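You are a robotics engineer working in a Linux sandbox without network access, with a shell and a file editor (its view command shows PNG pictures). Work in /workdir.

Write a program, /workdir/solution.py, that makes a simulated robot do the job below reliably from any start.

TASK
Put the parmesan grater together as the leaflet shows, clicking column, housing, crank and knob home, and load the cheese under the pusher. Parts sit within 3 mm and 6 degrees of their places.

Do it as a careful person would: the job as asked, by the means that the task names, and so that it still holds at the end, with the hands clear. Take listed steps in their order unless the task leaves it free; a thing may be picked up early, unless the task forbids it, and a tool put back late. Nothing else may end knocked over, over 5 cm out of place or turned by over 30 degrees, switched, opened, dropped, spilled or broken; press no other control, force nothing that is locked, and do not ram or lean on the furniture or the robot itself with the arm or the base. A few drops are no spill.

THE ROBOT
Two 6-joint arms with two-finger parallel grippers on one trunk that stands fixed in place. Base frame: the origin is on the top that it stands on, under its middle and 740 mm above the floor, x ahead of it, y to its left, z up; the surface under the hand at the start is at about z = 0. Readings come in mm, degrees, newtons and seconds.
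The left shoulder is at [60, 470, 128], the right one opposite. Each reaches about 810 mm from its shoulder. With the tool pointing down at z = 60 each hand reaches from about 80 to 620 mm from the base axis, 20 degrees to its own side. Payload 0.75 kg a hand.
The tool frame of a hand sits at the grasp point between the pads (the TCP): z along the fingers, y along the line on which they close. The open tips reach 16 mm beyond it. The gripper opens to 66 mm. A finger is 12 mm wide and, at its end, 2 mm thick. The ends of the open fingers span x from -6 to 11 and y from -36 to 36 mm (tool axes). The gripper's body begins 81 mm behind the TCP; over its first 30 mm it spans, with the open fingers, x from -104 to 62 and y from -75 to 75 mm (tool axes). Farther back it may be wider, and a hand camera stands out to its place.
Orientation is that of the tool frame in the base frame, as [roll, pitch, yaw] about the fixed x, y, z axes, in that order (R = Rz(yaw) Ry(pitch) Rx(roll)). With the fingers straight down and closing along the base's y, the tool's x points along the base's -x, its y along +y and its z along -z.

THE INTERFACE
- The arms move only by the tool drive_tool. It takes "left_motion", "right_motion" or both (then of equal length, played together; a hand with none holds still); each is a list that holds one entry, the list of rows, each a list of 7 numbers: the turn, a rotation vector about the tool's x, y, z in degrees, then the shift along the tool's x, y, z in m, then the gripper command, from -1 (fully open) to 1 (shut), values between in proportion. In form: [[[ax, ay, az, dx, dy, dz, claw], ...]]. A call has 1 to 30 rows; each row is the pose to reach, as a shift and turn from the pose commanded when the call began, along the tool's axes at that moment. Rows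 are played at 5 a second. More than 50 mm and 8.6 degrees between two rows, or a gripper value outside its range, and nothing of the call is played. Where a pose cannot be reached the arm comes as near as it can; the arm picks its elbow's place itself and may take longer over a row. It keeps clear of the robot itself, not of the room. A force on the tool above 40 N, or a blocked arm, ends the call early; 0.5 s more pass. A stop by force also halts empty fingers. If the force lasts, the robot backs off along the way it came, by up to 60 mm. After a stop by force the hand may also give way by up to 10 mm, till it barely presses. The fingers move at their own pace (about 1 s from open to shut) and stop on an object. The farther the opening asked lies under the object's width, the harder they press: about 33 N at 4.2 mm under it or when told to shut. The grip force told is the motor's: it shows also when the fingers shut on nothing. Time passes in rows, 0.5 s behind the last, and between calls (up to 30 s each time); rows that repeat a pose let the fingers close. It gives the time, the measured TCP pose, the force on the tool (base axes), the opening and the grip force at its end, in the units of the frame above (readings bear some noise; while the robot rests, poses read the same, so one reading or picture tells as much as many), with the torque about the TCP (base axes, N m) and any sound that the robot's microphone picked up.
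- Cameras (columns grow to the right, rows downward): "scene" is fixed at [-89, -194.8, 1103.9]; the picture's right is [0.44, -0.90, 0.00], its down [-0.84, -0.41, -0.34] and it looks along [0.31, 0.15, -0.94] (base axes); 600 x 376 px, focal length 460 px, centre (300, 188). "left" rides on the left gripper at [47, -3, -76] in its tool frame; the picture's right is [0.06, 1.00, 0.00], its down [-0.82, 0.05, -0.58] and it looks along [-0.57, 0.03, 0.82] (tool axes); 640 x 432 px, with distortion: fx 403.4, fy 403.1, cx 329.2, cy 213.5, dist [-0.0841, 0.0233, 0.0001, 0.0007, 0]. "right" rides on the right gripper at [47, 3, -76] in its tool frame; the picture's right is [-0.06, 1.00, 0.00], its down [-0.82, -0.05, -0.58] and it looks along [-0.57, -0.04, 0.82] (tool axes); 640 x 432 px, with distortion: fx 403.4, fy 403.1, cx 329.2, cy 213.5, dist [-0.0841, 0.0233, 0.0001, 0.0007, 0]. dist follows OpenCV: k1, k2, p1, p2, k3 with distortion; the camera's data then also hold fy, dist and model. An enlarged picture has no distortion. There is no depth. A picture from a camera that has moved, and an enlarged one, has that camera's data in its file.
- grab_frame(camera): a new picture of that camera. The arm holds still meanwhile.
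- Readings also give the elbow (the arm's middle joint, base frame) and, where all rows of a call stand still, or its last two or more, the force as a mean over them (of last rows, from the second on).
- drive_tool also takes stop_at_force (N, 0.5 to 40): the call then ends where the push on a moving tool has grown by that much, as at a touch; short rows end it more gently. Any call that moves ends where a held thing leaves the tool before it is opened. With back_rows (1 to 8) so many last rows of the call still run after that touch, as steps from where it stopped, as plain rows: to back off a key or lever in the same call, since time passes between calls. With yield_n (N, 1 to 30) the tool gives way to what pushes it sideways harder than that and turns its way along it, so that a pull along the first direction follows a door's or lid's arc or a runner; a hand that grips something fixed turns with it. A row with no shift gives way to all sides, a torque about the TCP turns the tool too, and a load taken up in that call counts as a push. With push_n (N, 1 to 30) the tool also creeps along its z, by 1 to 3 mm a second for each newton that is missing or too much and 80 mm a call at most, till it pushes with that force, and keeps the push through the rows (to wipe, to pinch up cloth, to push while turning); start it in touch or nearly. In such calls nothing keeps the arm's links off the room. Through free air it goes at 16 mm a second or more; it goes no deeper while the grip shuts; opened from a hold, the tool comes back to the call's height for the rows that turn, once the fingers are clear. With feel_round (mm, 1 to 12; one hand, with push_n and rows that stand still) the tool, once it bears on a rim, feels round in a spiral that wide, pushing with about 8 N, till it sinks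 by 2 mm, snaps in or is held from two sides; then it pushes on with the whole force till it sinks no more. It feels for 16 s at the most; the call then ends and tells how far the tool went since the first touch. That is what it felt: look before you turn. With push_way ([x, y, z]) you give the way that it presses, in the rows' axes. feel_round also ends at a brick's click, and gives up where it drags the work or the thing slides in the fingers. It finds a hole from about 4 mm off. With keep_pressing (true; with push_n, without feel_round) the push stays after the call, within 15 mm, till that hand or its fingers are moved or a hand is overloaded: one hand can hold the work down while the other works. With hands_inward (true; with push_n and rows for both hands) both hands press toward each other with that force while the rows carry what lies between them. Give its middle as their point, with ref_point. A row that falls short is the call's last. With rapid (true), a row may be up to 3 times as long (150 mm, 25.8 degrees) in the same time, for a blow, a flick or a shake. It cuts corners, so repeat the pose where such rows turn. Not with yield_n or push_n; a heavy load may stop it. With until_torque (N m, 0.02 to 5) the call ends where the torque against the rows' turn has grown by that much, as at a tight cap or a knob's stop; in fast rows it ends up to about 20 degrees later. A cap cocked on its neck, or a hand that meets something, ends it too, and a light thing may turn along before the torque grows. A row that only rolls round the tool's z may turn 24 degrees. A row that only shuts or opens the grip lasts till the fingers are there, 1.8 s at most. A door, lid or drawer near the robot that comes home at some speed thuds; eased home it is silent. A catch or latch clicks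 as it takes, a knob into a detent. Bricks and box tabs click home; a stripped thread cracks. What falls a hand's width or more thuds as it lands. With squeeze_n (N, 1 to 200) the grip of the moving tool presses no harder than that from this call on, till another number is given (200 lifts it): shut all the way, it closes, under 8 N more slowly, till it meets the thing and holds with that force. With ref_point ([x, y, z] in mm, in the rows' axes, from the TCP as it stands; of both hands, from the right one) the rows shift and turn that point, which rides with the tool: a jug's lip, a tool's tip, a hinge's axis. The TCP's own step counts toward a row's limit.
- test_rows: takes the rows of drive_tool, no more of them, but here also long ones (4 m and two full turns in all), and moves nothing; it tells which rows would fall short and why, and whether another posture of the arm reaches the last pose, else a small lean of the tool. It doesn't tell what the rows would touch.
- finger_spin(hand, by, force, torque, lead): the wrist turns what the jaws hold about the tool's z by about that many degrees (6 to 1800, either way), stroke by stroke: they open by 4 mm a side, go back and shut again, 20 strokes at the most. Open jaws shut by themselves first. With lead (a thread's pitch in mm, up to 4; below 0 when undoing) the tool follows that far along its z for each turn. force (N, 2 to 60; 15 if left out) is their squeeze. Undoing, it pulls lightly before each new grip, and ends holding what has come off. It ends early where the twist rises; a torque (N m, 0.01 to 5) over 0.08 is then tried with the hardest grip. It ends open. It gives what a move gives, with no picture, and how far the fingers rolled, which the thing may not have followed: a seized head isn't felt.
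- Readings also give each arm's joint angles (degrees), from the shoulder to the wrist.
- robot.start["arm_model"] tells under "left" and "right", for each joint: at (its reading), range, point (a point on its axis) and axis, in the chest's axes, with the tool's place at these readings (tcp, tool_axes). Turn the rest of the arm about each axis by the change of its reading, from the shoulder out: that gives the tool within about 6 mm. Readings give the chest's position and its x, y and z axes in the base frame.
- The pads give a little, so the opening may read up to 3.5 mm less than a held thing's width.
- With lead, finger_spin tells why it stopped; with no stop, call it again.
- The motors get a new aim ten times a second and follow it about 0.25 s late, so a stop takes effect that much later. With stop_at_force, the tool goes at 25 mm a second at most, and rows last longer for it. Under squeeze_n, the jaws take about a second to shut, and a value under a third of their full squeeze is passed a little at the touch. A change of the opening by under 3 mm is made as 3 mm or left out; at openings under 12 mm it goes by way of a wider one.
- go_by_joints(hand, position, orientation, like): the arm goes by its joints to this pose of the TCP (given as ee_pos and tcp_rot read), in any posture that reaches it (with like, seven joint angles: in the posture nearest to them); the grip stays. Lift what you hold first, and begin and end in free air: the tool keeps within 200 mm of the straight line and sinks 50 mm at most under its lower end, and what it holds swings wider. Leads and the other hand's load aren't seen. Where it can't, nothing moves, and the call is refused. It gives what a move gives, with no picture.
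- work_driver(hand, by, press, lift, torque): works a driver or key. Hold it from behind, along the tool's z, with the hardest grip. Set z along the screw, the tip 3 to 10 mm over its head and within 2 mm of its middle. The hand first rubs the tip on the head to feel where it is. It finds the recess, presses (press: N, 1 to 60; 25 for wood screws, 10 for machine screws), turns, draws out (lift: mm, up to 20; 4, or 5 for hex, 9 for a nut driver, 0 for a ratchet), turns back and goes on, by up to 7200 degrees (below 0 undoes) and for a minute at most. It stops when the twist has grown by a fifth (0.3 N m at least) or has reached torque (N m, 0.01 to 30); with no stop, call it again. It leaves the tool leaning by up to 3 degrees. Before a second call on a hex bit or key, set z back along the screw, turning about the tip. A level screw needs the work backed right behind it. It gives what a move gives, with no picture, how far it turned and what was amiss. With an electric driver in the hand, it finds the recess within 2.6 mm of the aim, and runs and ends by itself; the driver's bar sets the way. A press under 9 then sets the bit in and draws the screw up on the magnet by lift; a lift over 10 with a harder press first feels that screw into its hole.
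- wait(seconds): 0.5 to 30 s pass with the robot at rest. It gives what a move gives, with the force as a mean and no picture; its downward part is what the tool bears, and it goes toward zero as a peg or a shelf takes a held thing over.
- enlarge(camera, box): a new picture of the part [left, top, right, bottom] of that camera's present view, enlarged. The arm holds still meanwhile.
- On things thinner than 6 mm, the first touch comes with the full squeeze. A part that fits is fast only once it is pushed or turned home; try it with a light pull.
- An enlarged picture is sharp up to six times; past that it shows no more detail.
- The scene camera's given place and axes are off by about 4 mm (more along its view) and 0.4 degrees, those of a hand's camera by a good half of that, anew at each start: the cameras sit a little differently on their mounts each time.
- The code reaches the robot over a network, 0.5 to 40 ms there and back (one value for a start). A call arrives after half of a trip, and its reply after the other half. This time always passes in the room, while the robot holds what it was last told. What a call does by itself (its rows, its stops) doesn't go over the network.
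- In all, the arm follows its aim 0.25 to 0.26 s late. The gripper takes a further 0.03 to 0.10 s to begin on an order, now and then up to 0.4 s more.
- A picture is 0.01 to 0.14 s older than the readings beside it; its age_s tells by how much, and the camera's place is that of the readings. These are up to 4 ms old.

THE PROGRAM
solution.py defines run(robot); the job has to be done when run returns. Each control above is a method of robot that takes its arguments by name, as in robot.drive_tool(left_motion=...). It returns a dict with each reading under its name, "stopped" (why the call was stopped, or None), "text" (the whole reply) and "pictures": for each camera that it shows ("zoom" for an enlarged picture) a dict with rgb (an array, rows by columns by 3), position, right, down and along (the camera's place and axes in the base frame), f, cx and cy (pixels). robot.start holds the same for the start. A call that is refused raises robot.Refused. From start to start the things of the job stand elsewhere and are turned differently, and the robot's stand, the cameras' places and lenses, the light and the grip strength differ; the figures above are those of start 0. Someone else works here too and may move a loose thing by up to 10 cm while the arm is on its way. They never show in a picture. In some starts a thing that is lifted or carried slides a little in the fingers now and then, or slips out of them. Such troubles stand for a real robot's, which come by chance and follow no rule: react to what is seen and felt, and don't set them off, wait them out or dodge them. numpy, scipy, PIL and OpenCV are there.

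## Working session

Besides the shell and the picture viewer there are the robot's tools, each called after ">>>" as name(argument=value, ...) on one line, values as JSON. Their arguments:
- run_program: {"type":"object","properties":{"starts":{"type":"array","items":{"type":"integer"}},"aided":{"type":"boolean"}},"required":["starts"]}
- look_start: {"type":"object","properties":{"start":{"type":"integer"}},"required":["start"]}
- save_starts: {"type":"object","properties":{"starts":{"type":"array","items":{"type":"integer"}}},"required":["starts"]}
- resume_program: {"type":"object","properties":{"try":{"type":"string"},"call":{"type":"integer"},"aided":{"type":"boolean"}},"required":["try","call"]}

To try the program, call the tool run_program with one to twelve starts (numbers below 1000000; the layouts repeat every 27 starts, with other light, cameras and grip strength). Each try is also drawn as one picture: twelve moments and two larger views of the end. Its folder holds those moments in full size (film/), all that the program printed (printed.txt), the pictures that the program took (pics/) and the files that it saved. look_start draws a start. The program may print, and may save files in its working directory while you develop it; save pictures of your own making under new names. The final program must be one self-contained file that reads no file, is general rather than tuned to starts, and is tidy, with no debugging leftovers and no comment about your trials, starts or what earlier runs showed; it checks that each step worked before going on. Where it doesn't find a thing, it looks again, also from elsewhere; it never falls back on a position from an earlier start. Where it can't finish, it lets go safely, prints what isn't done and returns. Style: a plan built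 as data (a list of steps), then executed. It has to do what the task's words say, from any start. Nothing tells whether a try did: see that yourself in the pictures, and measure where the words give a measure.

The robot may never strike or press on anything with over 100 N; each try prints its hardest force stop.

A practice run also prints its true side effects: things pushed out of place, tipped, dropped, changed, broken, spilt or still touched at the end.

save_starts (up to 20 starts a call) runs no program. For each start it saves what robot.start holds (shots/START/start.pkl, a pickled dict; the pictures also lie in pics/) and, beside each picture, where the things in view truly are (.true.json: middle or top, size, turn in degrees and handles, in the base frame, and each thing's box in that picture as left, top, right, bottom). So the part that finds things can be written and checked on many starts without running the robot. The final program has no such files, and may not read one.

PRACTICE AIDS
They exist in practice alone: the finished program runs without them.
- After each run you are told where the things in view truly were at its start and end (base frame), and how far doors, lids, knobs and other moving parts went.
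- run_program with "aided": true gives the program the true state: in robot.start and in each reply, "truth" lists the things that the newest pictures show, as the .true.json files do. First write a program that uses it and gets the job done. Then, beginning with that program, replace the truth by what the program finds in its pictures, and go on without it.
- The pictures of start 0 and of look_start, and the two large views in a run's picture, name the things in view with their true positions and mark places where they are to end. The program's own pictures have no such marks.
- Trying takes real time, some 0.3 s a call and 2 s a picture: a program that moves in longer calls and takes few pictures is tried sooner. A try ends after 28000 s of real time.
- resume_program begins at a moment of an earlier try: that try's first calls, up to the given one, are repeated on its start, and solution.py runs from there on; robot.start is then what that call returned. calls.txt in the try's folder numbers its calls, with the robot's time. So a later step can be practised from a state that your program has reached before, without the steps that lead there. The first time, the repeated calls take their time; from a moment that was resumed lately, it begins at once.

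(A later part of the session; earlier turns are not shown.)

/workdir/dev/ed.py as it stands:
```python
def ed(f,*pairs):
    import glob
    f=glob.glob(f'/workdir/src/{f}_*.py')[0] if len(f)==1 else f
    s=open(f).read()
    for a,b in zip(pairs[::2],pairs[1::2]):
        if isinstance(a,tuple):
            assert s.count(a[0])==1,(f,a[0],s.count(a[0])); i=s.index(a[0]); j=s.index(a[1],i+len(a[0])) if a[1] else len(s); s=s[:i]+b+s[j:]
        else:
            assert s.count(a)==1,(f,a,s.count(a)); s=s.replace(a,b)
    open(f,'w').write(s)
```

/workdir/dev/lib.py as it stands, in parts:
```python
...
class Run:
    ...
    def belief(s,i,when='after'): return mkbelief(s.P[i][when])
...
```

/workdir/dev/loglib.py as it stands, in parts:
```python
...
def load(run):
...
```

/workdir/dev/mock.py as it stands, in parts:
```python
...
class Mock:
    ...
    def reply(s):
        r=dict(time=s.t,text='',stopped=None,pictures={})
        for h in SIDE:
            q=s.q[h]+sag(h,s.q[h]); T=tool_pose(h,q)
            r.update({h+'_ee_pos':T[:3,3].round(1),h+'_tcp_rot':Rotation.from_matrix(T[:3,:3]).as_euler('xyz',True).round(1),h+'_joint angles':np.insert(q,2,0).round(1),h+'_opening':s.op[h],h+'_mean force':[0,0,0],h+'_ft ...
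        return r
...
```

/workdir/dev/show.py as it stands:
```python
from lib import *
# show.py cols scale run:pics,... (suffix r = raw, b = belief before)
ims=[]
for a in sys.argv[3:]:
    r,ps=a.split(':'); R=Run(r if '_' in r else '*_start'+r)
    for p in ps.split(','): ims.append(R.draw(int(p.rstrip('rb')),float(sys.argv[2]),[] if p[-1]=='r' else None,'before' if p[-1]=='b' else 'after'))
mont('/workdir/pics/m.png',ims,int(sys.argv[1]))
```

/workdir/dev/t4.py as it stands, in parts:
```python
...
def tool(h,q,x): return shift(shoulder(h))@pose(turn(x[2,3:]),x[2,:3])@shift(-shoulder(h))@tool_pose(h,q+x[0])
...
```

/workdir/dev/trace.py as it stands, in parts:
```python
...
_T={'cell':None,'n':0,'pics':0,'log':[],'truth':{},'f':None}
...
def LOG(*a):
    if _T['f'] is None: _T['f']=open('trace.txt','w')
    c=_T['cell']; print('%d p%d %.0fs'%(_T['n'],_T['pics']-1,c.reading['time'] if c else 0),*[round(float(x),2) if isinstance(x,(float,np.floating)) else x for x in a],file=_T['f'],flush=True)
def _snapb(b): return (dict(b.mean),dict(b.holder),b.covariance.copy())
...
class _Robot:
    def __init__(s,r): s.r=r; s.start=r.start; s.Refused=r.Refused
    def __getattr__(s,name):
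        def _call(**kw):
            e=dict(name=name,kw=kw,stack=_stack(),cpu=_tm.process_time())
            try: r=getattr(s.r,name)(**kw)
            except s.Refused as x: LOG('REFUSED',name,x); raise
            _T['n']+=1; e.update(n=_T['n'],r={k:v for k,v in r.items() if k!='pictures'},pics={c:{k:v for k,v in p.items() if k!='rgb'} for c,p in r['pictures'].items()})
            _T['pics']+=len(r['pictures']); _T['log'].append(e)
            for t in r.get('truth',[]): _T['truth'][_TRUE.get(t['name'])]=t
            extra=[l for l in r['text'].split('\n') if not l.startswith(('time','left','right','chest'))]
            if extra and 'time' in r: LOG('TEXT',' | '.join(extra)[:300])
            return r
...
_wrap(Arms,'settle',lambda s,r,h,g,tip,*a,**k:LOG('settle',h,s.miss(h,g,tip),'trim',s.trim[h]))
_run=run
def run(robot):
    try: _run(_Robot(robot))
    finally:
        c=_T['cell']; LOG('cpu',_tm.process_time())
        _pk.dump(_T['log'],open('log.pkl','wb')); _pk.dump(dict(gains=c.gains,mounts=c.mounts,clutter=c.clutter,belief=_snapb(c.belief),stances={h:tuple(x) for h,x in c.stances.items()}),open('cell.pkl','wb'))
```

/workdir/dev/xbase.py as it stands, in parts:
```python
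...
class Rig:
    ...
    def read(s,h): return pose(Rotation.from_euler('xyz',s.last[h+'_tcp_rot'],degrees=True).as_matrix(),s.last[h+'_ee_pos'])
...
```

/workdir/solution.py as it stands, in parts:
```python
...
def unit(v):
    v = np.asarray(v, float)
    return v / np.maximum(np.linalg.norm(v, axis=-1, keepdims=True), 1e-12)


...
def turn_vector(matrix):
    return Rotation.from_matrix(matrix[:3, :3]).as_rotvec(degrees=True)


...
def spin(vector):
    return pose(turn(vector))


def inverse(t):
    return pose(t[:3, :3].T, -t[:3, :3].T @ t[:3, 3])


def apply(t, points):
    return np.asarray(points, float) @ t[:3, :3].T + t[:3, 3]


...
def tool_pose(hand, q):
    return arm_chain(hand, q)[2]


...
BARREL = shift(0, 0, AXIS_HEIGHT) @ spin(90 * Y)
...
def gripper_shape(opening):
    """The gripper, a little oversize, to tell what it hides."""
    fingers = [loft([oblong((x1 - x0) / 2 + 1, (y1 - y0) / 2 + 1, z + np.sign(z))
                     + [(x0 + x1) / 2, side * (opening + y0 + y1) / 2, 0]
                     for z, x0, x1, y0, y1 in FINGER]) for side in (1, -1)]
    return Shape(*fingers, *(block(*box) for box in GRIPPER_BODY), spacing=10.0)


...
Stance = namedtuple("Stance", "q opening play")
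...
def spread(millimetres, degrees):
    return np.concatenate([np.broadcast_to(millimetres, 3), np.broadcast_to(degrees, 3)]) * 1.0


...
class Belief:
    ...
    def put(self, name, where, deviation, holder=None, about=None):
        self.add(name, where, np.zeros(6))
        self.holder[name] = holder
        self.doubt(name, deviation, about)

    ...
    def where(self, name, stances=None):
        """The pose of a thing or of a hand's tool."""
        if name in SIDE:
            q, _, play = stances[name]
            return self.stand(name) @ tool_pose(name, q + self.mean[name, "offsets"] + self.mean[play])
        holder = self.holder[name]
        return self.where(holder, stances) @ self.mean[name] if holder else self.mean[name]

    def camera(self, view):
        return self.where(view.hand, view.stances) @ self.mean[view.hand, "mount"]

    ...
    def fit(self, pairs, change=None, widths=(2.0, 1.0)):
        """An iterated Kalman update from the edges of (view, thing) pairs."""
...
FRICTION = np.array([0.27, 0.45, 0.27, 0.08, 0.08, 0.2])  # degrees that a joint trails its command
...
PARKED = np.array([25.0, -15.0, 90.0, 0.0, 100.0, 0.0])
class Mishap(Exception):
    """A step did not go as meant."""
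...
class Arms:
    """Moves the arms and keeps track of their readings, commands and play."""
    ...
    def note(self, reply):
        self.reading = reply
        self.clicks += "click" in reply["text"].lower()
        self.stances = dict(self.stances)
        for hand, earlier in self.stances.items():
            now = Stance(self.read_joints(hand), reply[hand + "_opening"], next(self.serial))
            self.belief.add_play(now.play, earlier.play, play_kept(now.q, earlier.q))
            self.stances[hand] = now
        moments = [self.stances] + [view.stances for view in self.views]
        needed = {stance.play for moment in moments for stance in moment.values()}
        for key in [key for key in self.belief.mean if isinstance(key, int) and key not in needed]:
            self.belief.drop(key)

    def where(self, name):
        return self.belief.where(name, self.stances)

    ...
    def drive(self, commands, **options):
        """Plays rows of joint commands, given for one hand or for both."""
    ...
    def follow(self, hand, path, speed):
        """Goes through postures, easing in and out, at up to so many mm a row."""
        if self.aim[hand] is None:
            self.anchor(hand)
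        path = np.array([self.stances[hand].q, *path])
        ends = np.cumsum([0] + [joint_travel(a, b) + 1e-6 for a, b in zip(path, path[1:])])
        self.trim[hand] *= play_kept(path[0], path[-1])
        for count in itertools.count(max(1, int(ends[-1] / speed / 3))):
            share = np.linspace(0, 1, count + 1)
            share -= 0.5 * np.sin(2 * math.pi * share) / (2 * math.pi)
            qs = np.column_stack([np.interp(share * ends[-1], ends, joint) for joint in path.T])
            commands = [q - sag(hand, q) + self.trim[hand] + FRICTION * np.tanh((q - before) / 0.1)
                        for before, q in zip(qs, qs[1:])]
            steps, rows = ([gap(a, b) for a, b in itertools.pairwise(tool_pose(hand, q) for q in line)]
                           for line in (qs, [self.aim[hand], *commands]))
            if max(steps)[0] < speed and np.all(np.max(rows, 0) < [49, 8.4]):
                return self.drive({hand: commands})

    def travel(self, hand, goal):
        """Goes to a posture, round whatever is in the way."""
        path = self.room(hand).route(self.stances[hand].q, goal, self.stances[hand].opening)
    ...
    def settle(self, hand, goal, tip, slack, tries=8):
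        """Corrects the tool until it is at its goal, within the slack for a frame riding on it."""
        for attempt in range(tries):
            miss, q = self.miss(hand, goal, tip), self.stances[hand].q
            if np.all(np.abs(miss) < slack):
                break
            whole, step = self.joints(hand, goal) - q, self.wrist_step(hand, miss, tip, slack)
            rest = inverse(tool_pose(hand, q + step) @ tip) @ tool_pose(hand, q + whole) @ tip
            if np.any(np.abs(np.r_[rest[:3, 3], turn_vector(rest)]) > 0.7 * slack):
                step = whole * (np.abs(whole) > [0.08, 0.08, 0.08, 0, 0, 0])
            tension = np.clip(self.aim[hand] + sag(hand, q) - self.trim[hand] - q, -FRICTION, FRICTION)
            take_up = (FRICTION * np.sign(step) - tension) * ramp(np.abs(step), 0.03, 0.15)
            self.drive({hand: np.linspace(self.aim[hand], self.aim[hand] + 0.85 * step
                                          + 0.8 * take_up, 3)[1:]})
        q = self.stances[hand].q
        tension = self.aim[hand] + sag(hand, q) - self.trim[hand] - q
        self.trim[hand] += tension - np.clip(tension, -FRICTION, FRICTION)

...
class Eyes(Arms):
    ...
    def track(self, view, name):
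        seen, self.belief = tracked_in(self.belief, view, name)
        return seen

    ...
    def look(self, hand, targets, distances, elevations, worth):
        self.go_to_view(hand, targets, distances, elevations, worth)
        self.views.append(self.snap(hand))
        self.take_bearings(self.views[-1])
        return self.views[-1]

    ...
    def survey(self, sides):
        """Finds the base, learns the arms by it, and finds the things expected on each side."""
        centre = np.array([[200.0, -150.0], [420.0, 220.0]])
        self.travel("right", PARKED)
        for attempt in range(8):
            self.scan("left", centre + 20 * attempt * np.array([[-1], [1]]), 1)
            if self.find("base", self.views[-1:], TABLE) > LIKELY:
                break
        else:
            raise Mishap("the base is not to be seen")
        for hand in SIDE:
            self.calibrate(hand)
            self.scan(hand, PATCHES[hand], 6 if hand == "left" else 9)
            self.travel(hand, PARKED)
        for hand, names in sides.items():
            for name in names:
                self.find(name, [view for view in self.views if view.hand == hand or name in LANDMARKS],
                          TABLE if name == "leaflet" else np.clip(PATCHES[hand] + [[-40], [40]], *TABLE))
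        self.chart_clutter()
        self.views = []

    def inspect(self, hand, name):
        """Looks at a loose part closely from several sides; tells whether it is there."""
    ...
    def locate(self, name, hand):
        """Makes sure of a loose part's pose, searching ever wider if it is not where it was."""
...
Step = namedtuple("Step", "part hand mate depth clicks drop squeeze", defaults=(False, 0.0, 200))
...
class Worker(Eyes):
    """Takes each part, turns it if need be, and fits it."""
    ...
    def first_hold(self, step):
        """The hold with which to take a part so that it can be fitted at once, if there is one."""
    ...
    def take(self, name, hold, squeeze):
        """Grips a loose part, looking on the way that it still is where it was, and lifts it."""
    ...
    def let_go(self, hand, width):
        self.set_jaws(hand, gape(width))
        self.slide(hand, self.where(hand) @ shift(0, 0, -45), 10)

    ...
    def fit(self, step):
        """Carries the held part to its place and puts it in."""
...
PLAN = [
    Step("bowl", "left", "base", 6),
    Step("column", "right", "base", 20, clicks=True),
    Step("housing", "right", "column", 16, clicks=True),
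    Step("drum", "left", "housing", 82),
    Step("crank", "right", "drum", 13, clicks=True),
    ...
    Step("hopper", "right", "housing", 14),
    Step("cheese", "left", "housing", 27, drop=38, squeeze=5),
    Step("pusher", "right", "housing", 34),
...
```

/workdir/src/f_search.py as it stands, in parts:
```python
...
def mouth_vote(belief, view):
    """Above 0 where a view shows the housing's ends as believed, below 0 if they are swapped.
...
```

View /workdir/pics/m.png

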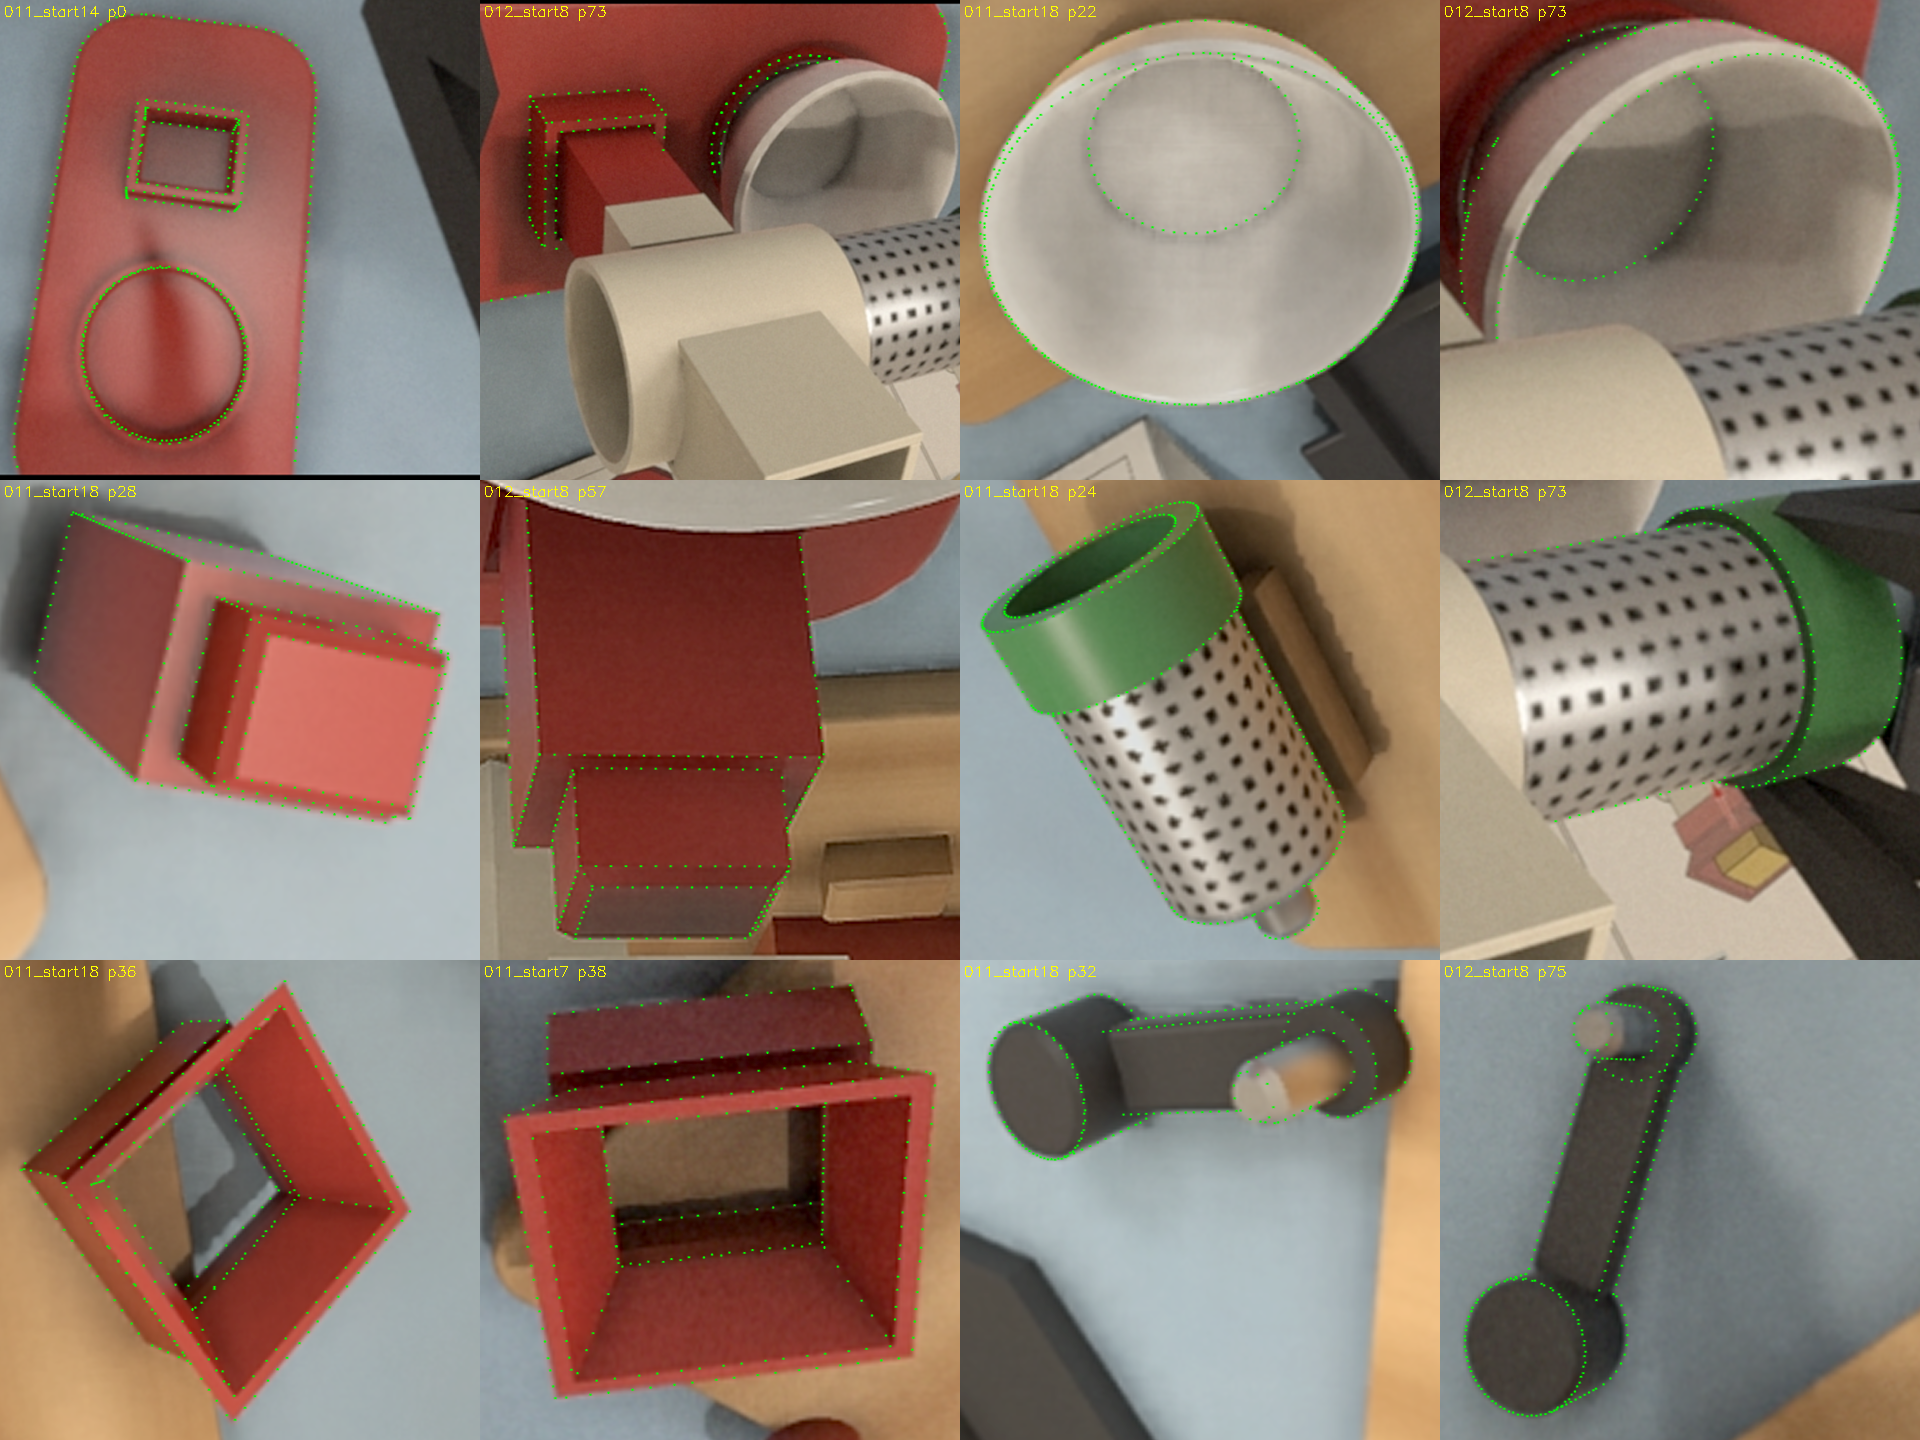

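```bash
cd /workdir/dev && python - <<'E'
from ed import ed
ed('h','self.clicks += "click" in reply["text"].lower()','self.clicks += any(word in reply["text"].lower() for word in ("click", "snap"))',
"        self.trim[hand] += tension - np.clip(tension, -FRICTION, FRICTION)","        self.trim[hand] = np.clip(self.trim[hand] + tension - np.clip(tension, -FRICTION, FRICTION), -0.6, 0.6)")
ed('i',"""        self.views = []
        return name in self.belief.holder
""","""        if name == "housing" and name in self.belief.holder:
            self.tell_ends_apart(hand)
        self.views = []
        return name in self.belief.holder

    def tell_ends_apart(self, hand):
        \"\"\"Looks at the housing's ends until it is plain which one is open.\"\"\"
        for attempt in range(4):
            vote = sum(mouth_vote(self.belief, view) for view in self.views)
            if abs(vote) > 0.7 or attempt == 3:
                break
            into = inverse(self.where("housing") @ BARREL)
            sides = [1, -1] if abs(vote) < 0.1 else [np.sign(vote)]
            view = self.look(hand, [inverse(into)[:3, 3]], (190, 300), (25, 90), lambda camera, q: max(
                3 * side * unit(apply(into, camera[:3, 3]))[2] for side in sides))
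            self.track(view, "housing")
        LOG("vote", vote, attempt)  # DEV
        if vote < 0:
            self.belief.put("housing", self.where("housing") @ spin(180 * Z), spread(2, 2))
""")
ed('j','''    Step("cheese", "left", "housing", 27, drop=38, squeeze=5),''','''    Step("cheese", "left", "housing", 17, drop=48, squeeze=5),''',
('def run(robot):',None),'''def run(robot):
    worker = Worker(robot)
    if not RESUME(worker):  # DEV
      worker.survey({"left": ["small board", "bowl", "drum", "cheese"],
                   "right": ["wide board", "leaflet", "housing", "hopper", "column", "pusher", "crank", "knob"]})
    for step in PLAN:
        if SAVE(worker, step): continue  # DEV
        worker.locate(step.part, step.hand)
        hold = worker.first_hold(step)
        LOG("hold", step.part, hold.cost, hold.tool[:3, 2])  # DEV
        worker.take(step.part, hold, step.squeeze)
        worker.fit(step)
        if step.part == "knob":
            worker.let_go("left", 52)
            worker.travel("left", PARKED)
        if step.part != "drum":
            worker.travel(step.hand, PARKED)
''')
ed('trace.py','_run=run','''def SAVE(w,step):
    if _T.get('skip') not in (None,step.part): return True
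    _T['skip']=None; LOG('STEP',step.part)
    _pk.dump(dict({k:v for k,v in w.__dict__.items() if k not in ('robot','reading','belief','lenses','views','serial','stances','openings')},b=_snapb(w.belief),st={h:tuple(x) for h,x in w.stances.items()},t=w.reading['time']),open('state_%s.pkl'%step.part,'wb'))
def RESUME(w):
    if w.reading['time']<1: return False
    run,part=open('/workdir/dev/resume.txt').read().split(); s=_pk.load(open(f'/workdir/runs/{run}/state_{part}.pkl','rb'))
    w.belief.mean,w.belief.holder,w.belief.covariance=s.pop('b'); w.stances={h:Stance(*x) for h,x in s.pop('st').items()}; w.__dict__.update(s); w.serial=itertools.count(100000); _T['skip']=part; return True
_run=run''',
"def __init__(s,r): s.r=r; s.start=r.start; s.Refused=r.Refused","""def __init__(s,r):
        s.r=r; s.start=r.start; s.Refused=r.Refused
        if r.start['time']>1: s.start={**r.start,**{k:v for k,v in _pk.load(open('/workdir/runs/%s/start.pkl'%open('/workdir/dev/resume.txt').read().split()[0],'rb')).items() if k in('pictures','arm_model')}}
        _pk.dump(s.start,open('start.pkl','wb'))""")
E
cd ..; cat src/*.py dev/trace.py > solution.py; head -5 runs/012_start8/calls.txt; tail -2 runs/012_start8/calls.txt
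```

```text
1 0.8 s go_by_joints
2 2.3 s drive_tool
3 3.3 s go_by_joints
4 7.5 s drive_tool
5 7.5 s grab_frame
261 405.0 s drive_tool
262 405.0 s grab_frame
```

>>> run_program(starts=[8,12,10], aided=true)

```text
start 8: the program crashed; ended at 430 s after 269 calls; force stops 0; side effects: gr drum is still touched; picture: runs/013_start8/film.png
truly, at the start (base frame, mm): grater base middle [347.0, -14.0, 19.0], turned -100.0 degrees; cheese bowl middle [357.0, 238.0, 35.0], turned -97.0 degrees; grating drum middle [197.0, 278.0, 46.0], turned -80.0 degrees; grater hopper middle [392.0, -307.0, 28.0], turned 81.0 degrees; parmesan chunk middle [266.0, 218.0, 28.0], turned 77.0 degrees; cheese pusher middle [313.0, -205.0, 45.0], turned 139.0 degrees; grater column middle [154.0, -369.0, 41.0], turned 121.0 degrees; grater housing middle [428.0, -198.0, 71.0], turned 60.0 degrees; grater crank middle [133.0, -265.0, 14.0], turned 123.0 degrees; grater knob middle [277.0, -335.0, 29.0], turned -176.0 degrees; red napkin middle [297.0, -618.0, 20.0], its own corners [[263.0, -562.0, 1.0], [216.0, -631.0, 3.0], [271.0, -699.0, 16.0], [409.0, -534.0, 24.0]], 24% lying open; wide parts board middle [320.0, -290.0, 12.0], turned -90.0 degrees; table caddy middle [547.0, -613.0, 13.0], turned -90.0 degrees; small parts board middle [289.0, 272.0, 13.0], turned -97.0 degrees; leaflet middle [599.0, -17.0, 133.0], turned -88.0 degrees
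truly, at the end (base frame, mm): grater base middle [347.0, -14.0, 19.0], turned -100.0 degrees; cheese bowl middle [355.0, 31.0, 41.0], turned -134.0 degrees; grating drum middle [341.0, -52.0, 133.0], turned -166.0 degrees; grater hopper middle [392.0, -307.0, 28.0], turned 81.0 degrees; parmesan chunk middle [266.0, 218.0, 28.0], turned 77.0 degrees; cheese pusher middle [313.0, -205.0, 45.0], turned 139.0 degrees; grater column middle [340.0, -55.0, 59.0], turned 81.0 degrees; grater housing middle [340.0, -55.0, 143.0], turned -99.0 degrees; grater crank middle [79.0, -336.0, 14.0], turned 153.0 degrees; grater knob middle [277.0, -335.0, 29.0], turned -176.0 degrees; wide parts board middle [320.0, -290.0, 12.0], turned -90.0 degrees; leaflet middle [599.0, -17.0, 133.0], turned -88.0 degrees; small parts board middle [289.0, 271.0, 13.0], turned -97.0 degrees; red napkin middle [297.0, -618.0, 20.0], its own corners [[263.0, -562.0, 1.0], [216.0, -631.0, 3.0], [271.0, -699.0, 16.0], [409.0, -534.0, 24.0]], 24% lying open
Traceback (most recent call last):
  File "solution.py", line 1859, in run
    try: _run(_Robot(robot))
         ~~~~^^^^^^^^^^^^^^^
  File "solution.py", line 1794, in run
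    worker.take(step.part, hold, step.squeeze)
    ~~~~~~~~~~~^^^^^^^^^^^^^^^^^^^^^^^^^^^^^^^
  File "solution.py", line 1621, in take
    self.confirm(hand, name)
    ~~~~~~~~~~~~^^^^^^^^^^^^
  File "solution.py", line 1641, in confirm
    raise Mishap(f"the {name} is no longer where it was")
<run_path>.Mishap: the crank is no longer where it was

start 12: the program crashed; ended at 431 s after 272 calls; force stops 0; side effects: gr drum is still touched; picture: runs/013_start12/film.png
truly, at the start (base frame, mm): grater base middle [355.0, -45.0, 19.0], turned -93.0 degrees; cheese bowl middle [378.0, 246.0, 35.0], turned -91.0 degrees; grating drum middle [215.0, 271.0, 46.0], turned -75.0 degrees; grater hopper middle [407.0, -383.0, 28.0], turned -54.0 degrees; parmesan chunk middle [296.0, 291.0, 28.0], turned -107.0 degrees; cheese pusher middle [259.0, -291.0, 45.0], turned 170.0 degrees; grater column middle [189.0, -294.0, 53.0], turned 171.0 degrees; grater housing middle [448.0, -244.0, 71.0], turned 115.0 degrees; grater crank middle [222.0, -373.0, 26.0], turned 38.0 degrees; grater knob middle [245.0, -200.0, 29.0], turned 22.0 degrees; wide parts board middle [320.0, -290.0, 12.0], turned -90.0 degrees; small parts board middle [307.0, 272.0, 13.0], turned -91.0 degrees; leaflet middle [610.0, -25.0, 133.0], turned -90.0 degrees; roasting pan middle [550.0, 375.0, 12.0], turned -90.0 degrees
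truly, at the end (base frame, mm): grater base middle [355.0, -45.0, 19.0], turned -93.0 degrees; cheese bowl middle [357.0, -1.0, 41.0], turned 49.0 degrees; grating drum middle [354.0, -62.0, 132.0], turned -9.0 degrees; grater hopper middle [407.0, -383.0, 28.0], turned -54.0 degrees; parmesan chunk middle [295.0, 291.0, 28.0], turned -107.0 degrees; cheese pusher middle [259.0, -291.0, 45.0], turned 170.0 degrees; grater column middle [353.0, -87.0, 59.0], turned 87.0 degrees; grater housing middle [353.0, -87.0, 143.0], turned -93.0 degrees; grater crank middle [222.0, -373.0, 26.0], turned 38.0 degrees; grater knob middle [245.0, -200.0, 29.0], turned 22.0 degrees; wide parts board middle [320.0, -290.0, 12.0], turned -90.0 degrees; leaflet middle [610.0, -25.0, 133.0], turned -90.0 degrees; small parts board middle [307.0, 272.0, 13.0], turned -91.0 degrees; red napkin middle [297.0, -618.0, 20.0], its own corners [[263.0, -562.0, 1.0], [216.0, -631.0, 3.0], [271.0, -699.0, 16.0], [409.0, -534.0, 24.0]], 24% lying open
Traceback (most recent call last):
  File "solution.py", line 1859, in run
    try: _run(_Robot(robot))
         ~~~~^^^^^^^^^^^^^^^
  File "solution.py", line 1793, in run
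    LOG("hold", step.part, hold.cost, hold.tool[:3, 2])  # DEV
                                      ~~~~~~~~~^^^^^^^
TypeError: 'NoneType' object is not subscriptable

start 10: the simulator could not run this start; take another
```

```bash
cd /workdir; grep -E "vote|STEP|TEXT|press drum|placed drum|hold " runs/013_start8/trace.txt | cut -c1-150; grep -E "vote|STEP|TEXT|placed drum|hold " runs/013_start12/trace.txt | cut -c1-150; grep -E "press drum" runs/013_start12/trace.txt | cut -c1-150 | tail -7; ls runs/013_start10; tail -3 runs/013_start10/trace.txt; p=$(grep "placed drum" runs/013_start8/trace.txt | cut -d' ' -f2 | tr -d p);  q=$(grep "placed drum" runs/013_start12/trace.txt | cut -d' ' -f2 | tr -d p); rm -f pics/m.png; python dev/show.py 2 1.2 013_start8:$((p-3)),$((p-2)) 013_start12:$((q-3)),$((q-2))
```

```text
50 p21 74s STEP bowl
54 p23 109s hold bowl 1.43 [ 0.16  0.1  -0.98]
85 p34 149s STEP column
89 p36 157s hold column 1.08 [-0.23 -0.14 -0.96]
124 p44 210s TEXT heard: snap
132 p47 224s STEP housing
139 p50 242s vote -1.28 1
139 p50 242s hold housing 0.87 [-0.23  0.13 -0.97]
182 p58 305s TEXT heard: snap
190 p61 322s STEP drum
194 p63 330s hold drum 2.61 [-0.06 -0.5  -0.87]
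223 p71 364s press drum h 84.55 F 0.0 felt 6.33 [ 1.02  0.13  0.01 -0.01 -0.37 -0.11] [-7.47  7.54 -2.4 ] 
224 p71 366s press drum h 81.37 F 0.0 felt 3.92 [-0.93 -1.    0.01 -0.25  0.13 -0.03] [-4.06  4.58 -0.97] 
225 p71 367s press drum h 79.01 F 0.0 felt 5.83 [ 1.21  0.75  0.01  0.18 -0.21 -0.11] [-6.29  6.85 -2.4 ] 
226 p71 368s press drum h 76.14 F 0.0 felt 6.36 [ 0.4   0.19  0.    0.14 -0.1  -0.01] [-7.42  7.56 -2.73] 
227 p71 370s press drum h 72.67 F 0.0 felt 6.86 [ 0.18  0.95  0.    0.16 -0.11 -0.04] [-7.38  8.06 -2.59] 
228 p71 371s press drum h 69.81 F 0.0 felt 6.23 [ 1.28  0.65  0.01  0.2  -0.17 -0.09] [-7.08  7.38 -2.35] 
229 p71 372s press drum h 66.95 F 0.0 felt 6.64 [ 1.07 -0.07 -0.    0.17  0.11 -0.01] [-6.96  7.77 -1.78] 
230 p71 374s press drum h 63.13 F 0.0 felt 6.85 [0.03 0.94 0.   0.19 0.24 0.01] [-7.21  8.02 -1.79] 
231 p71 375s press drum h 59.19 F 0.0 felt 6.67 [-1.49  0.77  0.01  0.17  0.42  0.02] [-6.69  7.76 -2.29] 
232 p71 376s press drum h 56.27 F 0.0 felt 7.69 [-0.26  0.05  0.    0.16  0.33  0.03] [-6.76  8.8  -2.33] 
233 p71 378s press drum h 53.24 F 0.0 felt 7.21 [-0.5  -0.11  0.    0.07  0.33  0.03] [-7.    8.35 -2.53] 
234 p71 379s press drum h 49.64 F 0.0 felt 7.38 [-0.33 -0.41  0.    0.14  0.39  0.1 ] [-7.29  8.57 -2.63] 
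235 p71 380s press drum h 46.43 F 0.0 felt 7.72 [-0.73  0.04  0.    0.06  0.32  0.04] [-7.1   8.89 -2.55] 
236 p71 382s press drum h 42.46 F 0.0 felt 7.35 [-1.32 -0.31  0.01  0.13  0.35  0.12] [-7.34  8.55 -2.52] 
237 p71 383s press drum h 39.43 F 0.0 felt 7.48 [-0.98  0.06  0.01  0.05  0.31  0.1 ] [-6.88  8.61 -2.14] 
238 p71 384s press drum h 36.63 F 0.0 felt 7.54 [-1.2  -0.1   0.01  0.05  0.31  0.04] [-7.26  8.72 -3.3 ] 
239 p71 386s press drum h 33.92 F 0.0 felt 8.16 [-1.17 -0.3   0.01  0.03  0.28  0.09] [-7.06  9.32 -3.12] 
240 p71 387s press drum h 31.09 F 0.0 felt 7.77 [-1.43 -0.26  0.01  0.03  0.31  0.12] [-6.94  8.91 -3.05] 
241 p71 388s press drum h 28.39 F 0.0 felt 8.18 [-0.9  -0.47  0.    0.05  0.34  0.12] [-7.26  9.38 -2.29] 
242 p71 390s press drum h 24.95 F 0.0 felt 8.26 [-0.99 -0.34  0.    0.11  0.32  0.14] [-7.43  9.48 -2.99] 
243 p71 391s press drum h 21.49 F 0.0 felt 8.29 [-1.21 -0.34  0.01  0.04  0.31  0.14] [-7.18  9.47 -3.07] 
244 p71 392s press drum h 18.34 F 0.0 felt 8.47 [-1.44 -0.12  0.01  0.12  0.32  0.15] [-7.14  9.65 -2.76] 
245 p71 394s press drum h 15.37 F 0.0 felt 8.41 [-1.17 -0.59  0.01  0.09  0.32  0.2 ] [-7.19  9.6  -1.97] 
246 p71 395s press drum h 12.2 F 0.0 felt 7.73 [-1.07 -0.51  0.01  0.02  0.31  0.15] [-5.68  8.68 -1.24] 
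247 p71 396s press drum h 11.23 F 0.0 felt 9.67 [-1.23 -0.97  0.01 -0.1   0.34  0.04] [-7.47 10.92 -1.66] 
248 p71 398s press drum h 9.46 F 0.0 felt 9.78 [-1.28 -1.23  0.01 -0.09  0.42 -0.02] [-7.75 11.07 -1.94] 
249 p71 399s press drum h 7.7 F 0.0 felt 10.09 [-1.51 -1.1   0.01 -0.13  0.43 -0.05] [-7.64 11.37 -1.8 ] 
250 p71 400s press drum h 6.42 F 0.0 felt 9.53 [-1.41 -1.34  0.01 -0.15  0.43 -0.04] [-7.6  10.79 -2.36] 
251 p71 402s press drum h 4.76 F 0.0 felt 8.87 [-1.48 -1.22  0.02 -0.23  0.46 -0.09] [-7.33 10.08 -2.94] 
252 p71 403s press drum h 3.06 F 0.0 felt 9.57 [-1.46 -1.3   0.02 -0.16  0.5  -0.03] [-7.39 10.8  -2.68] 
253 p71 404s press drum h 1.19 F 0.0 felt 8.75 [-1.83 -1.09  0.02 -0.21  0.54 -0.1 ] [-6.    9.76 -2.22] 
254 p71 406s press drum h 0.3 F 0.0 felt 11.27 [-1.56 -1.11  0.02 -0.2   0.43 -0.13] [-8.06 12.62 -1.85] 
255 p71 407s press drum h -0.05 F 3.0 felt 14.25 [-1.31 -1.3   0.01 -0.26  0.15 -0.04] [-8.42 15.69 -2.47] 
260 p74 411s placed drum [1.52 1.36 1.56] [ 0.73 -0.2   0.  ]
260 p74 411s STEP crank
266 p77 423s hold crank 3.36 [-0.4   0.59 -0.71]
50 p21 73s STEP bowl
54 p23 109s hold bowl 1.39 [-0.15 -0.11 -0.98]
97 p34 172s STEP column
101 p36 181s hold column 0.82 [-0.01 -0.   -1.  ]
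142 p44 242s TEXT heard: snap
150 p47 257s STEP housing
157 p50 273s vote 1.1 1
157 p50 273s hold housing 0.75 [ 0.  0. -1.]
196 p58 328s TEXT heard: snap
204 p61 342s STEP drum
208 p63 349s hold drum 2.62 [-0.07 -0.49 -0.87]
268 p74 424s placed drum [ 2.21 -1.29 22.42] [-0.58 -0.46 -0.  ]
268 p74 424s STEP crank
257 p71 412s press drum h 29.63 F 0.0 felt 8.36 [-0.48 -0.19  0.    0.14  0.2  -0.12] [-5.31  8.6  -2.15] 
258 p71 413s press drum h 27.94 F 0.0 felt 9.27 [-0.51 -0.12  0.    0.11  0.21 -0.1 ] [-5.89  9.54 -2.13] 
259 p71 414s press drum h 26.5 F 0.0 felt 9.34 [-0.34 -0.01 -0.    0.29 -0.01  0.07] [-5.88  9.6  -2.21] 
260 p71 416s press drum h 26.12 F 0.0 felt 9.72 [-0.2   0.06 -0.    0.28 -0.09  0.08] [-5.87  9.99 -2.41] 
261 p71 417s press drum h 23.91 F 3.0 felt 8.35 [-0.55  0.37 -0.    0.17 -0.13 -0.04] [-4.61  8.56 -2.53] 
262 p71 418s press drum h 21.65 F 3.0 felt 9.78 [-0.6   0.14 -0.    0.16 -0.12 -0.04] [-5.47 10.03 -2.99] 
263 p71 420s press drum h 20.95 F 3.0 felt 9.41 [-0.37 -0.01 -0.    0.09 -0.14 -0.05] [-4.44  9.61 -1.94] 
pics
printed.txt
solution.py
start.pkl
state_bowl.pkl
state_column.pkl
state_drum.pkl
state_housing.pkl
trace.txt
225 p67 378s track p67 left base True [0.53 0.22 0.97] [5.66 0.37 0.41] play [ 0.02  0.01  0.07  0.06 -0.08  0.15]
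225 p67 378s track p67 left wide board False [0.23 0.18 0.47] [ 2.73 -0.27 -0.8 ] play [ 0.02  0.01  0.07  0.06 -0.08  0.15]
225 p67 378s track p67 left drum True [0.81 1.   0.99] [-1.72  1.63  0.64] play [ 0.02  0.01  0.07  0.07 -0.08  0.16]
```

View /workdir/pics/m.png

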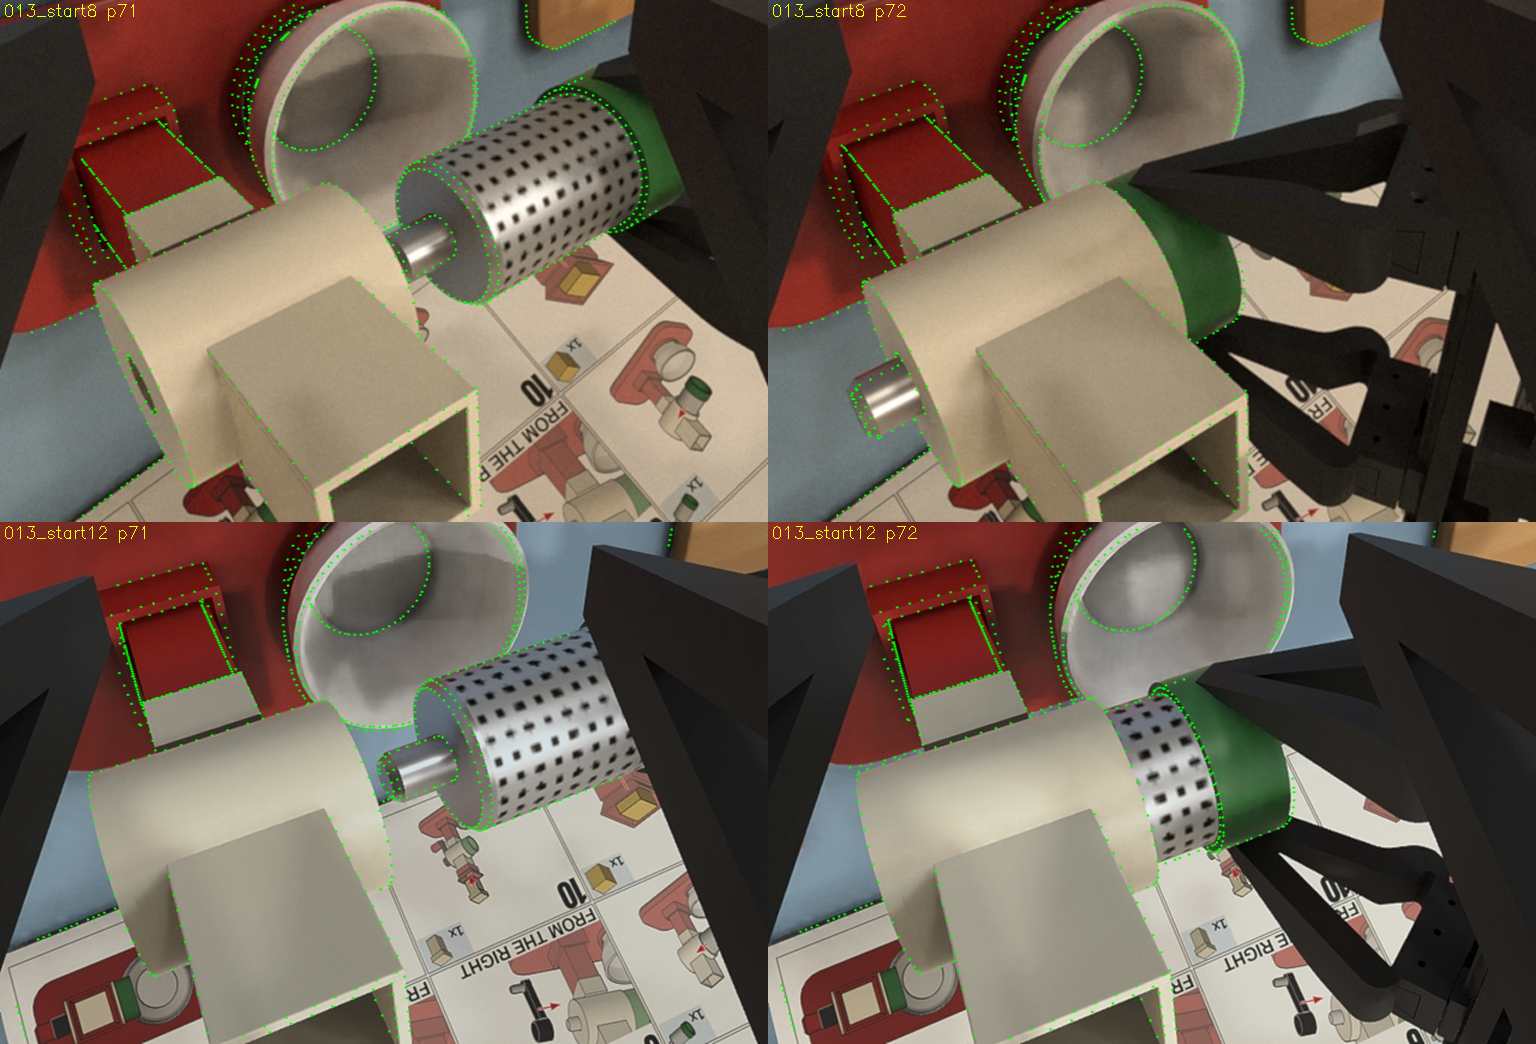

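```bash
cd /workdir; ls -la --time-style=full-iso runs/013_start10 runs/013_start8 | cut -c24-; ls -la --time-style=full-iso runs/013_start10/pics | tail -3; cat runs/013_start10/printed.txt | tail; grep -v "board\|base True" runs/013_start10/trace.txt | tail -12 | cut -c1-170; ps aux --sort=-%cpu | head -8 | cut -c1-200; free -m; cat /sys/fs/cgroup/memory.events 2>/dev/null; cat /sys/fs/cgroup/cpu.stat 2>/dev/null | head -3; uptime
```

```text
nt    4096 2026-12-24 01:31:34.263875393 +0000 .
nt    4096 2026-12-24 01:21:54.855208888 +0000 ..
nt   12288 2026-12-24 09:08:35.380232285 +0000 .link
nt    4096 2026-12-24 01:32:04.496440901 +0000 pics
nt       0 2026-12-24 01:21:55.362625128 +0000 printed.txt
nt   96021 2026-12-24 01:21:54.859380398 +0000 solution.py
nt 2342757 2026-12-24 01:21:55.707498028 +0000 start.pkl
nt 1291702 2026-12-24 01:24:56.010887181 +0000 state_bowl.pkl
nt  223700 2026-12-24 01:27:25.811777592 +0000 state_column.pkl
nt  223706 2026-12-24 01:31:34.267301403 +0000 state_drum.pkl
nt  223701 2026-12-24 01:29:18.747569761 +0000 state_housing.pkl
nt   17065 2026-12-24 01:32:04.627231175 +0000 trace.txt



nt     4096 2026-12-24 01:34:53.551237349 +0000 .
nt     4096 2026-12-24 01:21:54.855208888 +0000 ..
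nt     5978 1970-01-01 00:00:00.000000000 +0000 calls.txt
nt   190339 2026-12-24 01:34:08.823718261 +0000 cell.pkl
nt     4096 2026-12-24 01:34:53.523237348 +0000 film
nt  1460926 1970-01-01 00:00:00.000000000 +0000 film.png
nt 24018639 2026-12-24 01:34:08.819235714 +0000 log.pkl
nt     4096 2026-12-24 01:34:06.943603953 +0000 pics
nt      740 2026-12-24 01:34:08.823718261 +0000 printed.txt
nt    96021 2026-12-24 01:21:53.620938782 +0000 solution.py
nt  2342707 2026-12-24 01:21:54.519202969 +0000 start.pkl
nt  1284078 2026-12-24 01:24:41.742926651 +0000 state_bowl.pkl
nt   190720 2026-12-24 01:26:27.419470093 +0000 state_column.pkl
nt   190727 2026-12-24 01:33:25.227612849 +0000 state_crank.pkl
nt   190726 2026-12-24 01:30:48.954061114 +0000 state_drum.pkl
nt   190721 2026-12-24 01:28:20.390791189 +0000 state_housing.pkl
nt    23713 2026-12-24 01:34:08.799235713 +0000 trace.txt
-rw-r--r-- 1 agent agent 409512 1970-01-01 00:00:00.000000000 +0000 246_left.png
-rw-r--r-- 1 agent agent    276 1970-01-01 00:00:00.000000000 +0000 256_left.json
-rw-r--r-- 1 agent agent 406489 1970-01-01 00:00:00.000000000 +0000 256_left.png
205 p62 350s track p62 left bowl True [0.63 0.26 0.99] [0.23 0.93 0.39] play [ 0.04 -0.06  0.02 -0.02 -0.02  0.06]
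206 p62 353s placed bowl [-1.    1.15  0.49] [ 0.19 -0.02  0.  ]
206 p62 353s placed column [-0.15  0.02  0.93] [0.11 0.01 0.16]
206 p62 353s placed housing [-0.56 -0.19  1.32] [0.13 0.01 0.16]
207 p62 357s STEP drum
211 p64 364s find drum 0.58 [63, 64] [222. 377.  47.] up [0.64 0.77 0.01] [-1.76  0.71  0.45]
211 p64 364s hold drum 2.7 [-0.06 -0.7  -0.71]
213 p65 370s track p65 left drum True [0.81 0.98 1.  ] [-1.81  1.36  0.8 ] play [ 0.03 -0.01  0.1   0.06 -0.06  0.14]
214 p65 371s settle left [-0.49 -0.72  1.14 -0.23 -0.04  0.14] trim [ 0.   -0.    0.38  0.22 -0.21 -0.39]
215 p66 371s track p66 left drum True [0.81 1.   0.99] [-1.65  1.32  0.8 ] play [ 0.03  0.    0.09  0.08 -0.03  0.15]
224 p66 378s settle left [-0.48  0.6   7.25 -0.26  0.15  0.14] trim [ 0.6  0.6  0.6  0.6 -0.6 -0.6]
225 p67 378s track p67 left drum True [0.81 1.   0.99] [-1.72  1.63  0.64] play [ 0.02  0.01  0.07  0.07 -0.08  0.16]
USER       PID %CPU %MEM    VSZ   RSS TTY      STAT START   TIME COMMAND
root         1  0.1  0.3  65628 13744 ?        S<Ll Dec23   1:06 /process_api --firecracker-init --addr 0.0.0.0:2024 --max-ws-buffer-size 32768 --block-local-connections --log-vsock-port 5002 --contro
root      3106  0.1  0.0      0     0 ?        I    09:08   0:00 [kdamond.0]
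root        51  0.0  0.0      0     0 ?        S    Dec23   0:09 [kswapd0]
root        41  0.0  0.0      0     0 ?        S    Dec23   0:02 [kcompactd0]
root      2422  0.0  0.0      0     0 ?        I    01:01   0:01 [kworker/1:0-virtio_vsock]
root      2820  0.0  0.0      0     0 ?        I    01:17   0:01 [kworker/0:0-virtio_vsock]
               total        used        free      shared  buff/cache   available
Mem:            3984         322        3528          13         354        3661
Swap:              0           0           0
 09:09:07 up  9:15,  0 users,  load average: 0.62, 0.91, 0.97
```

```bash
cd /workdir/dev && python - <<'E'
from ed import ed
ed('trace.py','''    try: _run(_Robot(robot))''','''    _sg.signal(_sg.SIGALRM,_die); _sg.signal(_sg.SIGVTALRM,_die); _sg.alarm(_LIMIT); _sg.setitimer(_sg.ITIMER_VIRTUAL,240)
    try: _run(_Robot(robot))''',
"_run=run","""import signal as _sg
_LIMIT=3000
def _die(*a): _sg.signal(_sg.SIGALRM,_sg.SIG_DFL); _sg.alarm(60); raise KeyboardInterrupt('watchdog')
_run=run""",
"            e=dict(name=name","            _sg.setitimer(_sg.ITIMER_VIRTUAL,240)\n            e=dict(name=name")
ed('h',"for count in itertools.count(max(1, int(ends[-1] / speed / 3))):","for count in range(max(1, int(ends[-1] / speed / 3)), 200):",
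"                return self.drive({hand: commands})\n","                return self.drive({hand: commands})\n        self.aim[hand] = None\n        raise Mishap(f\"the {hand} arm is too far from its command\")\n")
E
grep -n "while \|itertools.count" ../src/*.py
cat > x5.py <<'E'

def run(robot):
    import pickle
    w=Arms(robot); _T['cell']=w; w.gains=None; out=[]; hand='right'
    w.follow(hand,[np.array([25,-15,110,0,90,0.])],45)
    rng=np.random.default_rng(1)
    for k in range(260):
        goal=rng.uniform([-20,-30,125,-110,40,-170],[90,45,165,110,124,170]) if k<200 else rng.uniform([60,-10,50,-100,40,-170],[100,45,130,100,124,170])
        qs=np.linspace(w.aim[hand],goal,31)[1:]; back=inverse(tool_pose(hand,w.aim[hand]))
        qs=[q for q,ok in zip(qs,np.cumprod([apply(tool_pose(hand,q),gripper_shape(66).corners)[:,2].min()>0 for q in qs])) if ok]
        rows=[np.r_[turn_vector(s),s[:3,3]/1000,-1].tolist() for s in (back@tool_pose(hand,q) for q in qs)]
        try: out.append((qs,robot.test_rows(right_motion=[rows])['text']))
        except robot.Refused as e: out.append((qs,'REFUSED '+str(e)))
    pickle.dump(out,open('tests.pkl','wb'))
E
cd ..; cat src/[a-i]*.py dev/x5.py dev/trace.py | sed 's/^_LIMIT=.*/_LIMIT=420/' > solution.py
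```

```text
../src/f_search.py:92:    while left.any() and len(chosen) < most:
../src/h_arms.py:38:        self.belief, self.views, self.serial = Belief(self.mounts), [], itertools.count()
```

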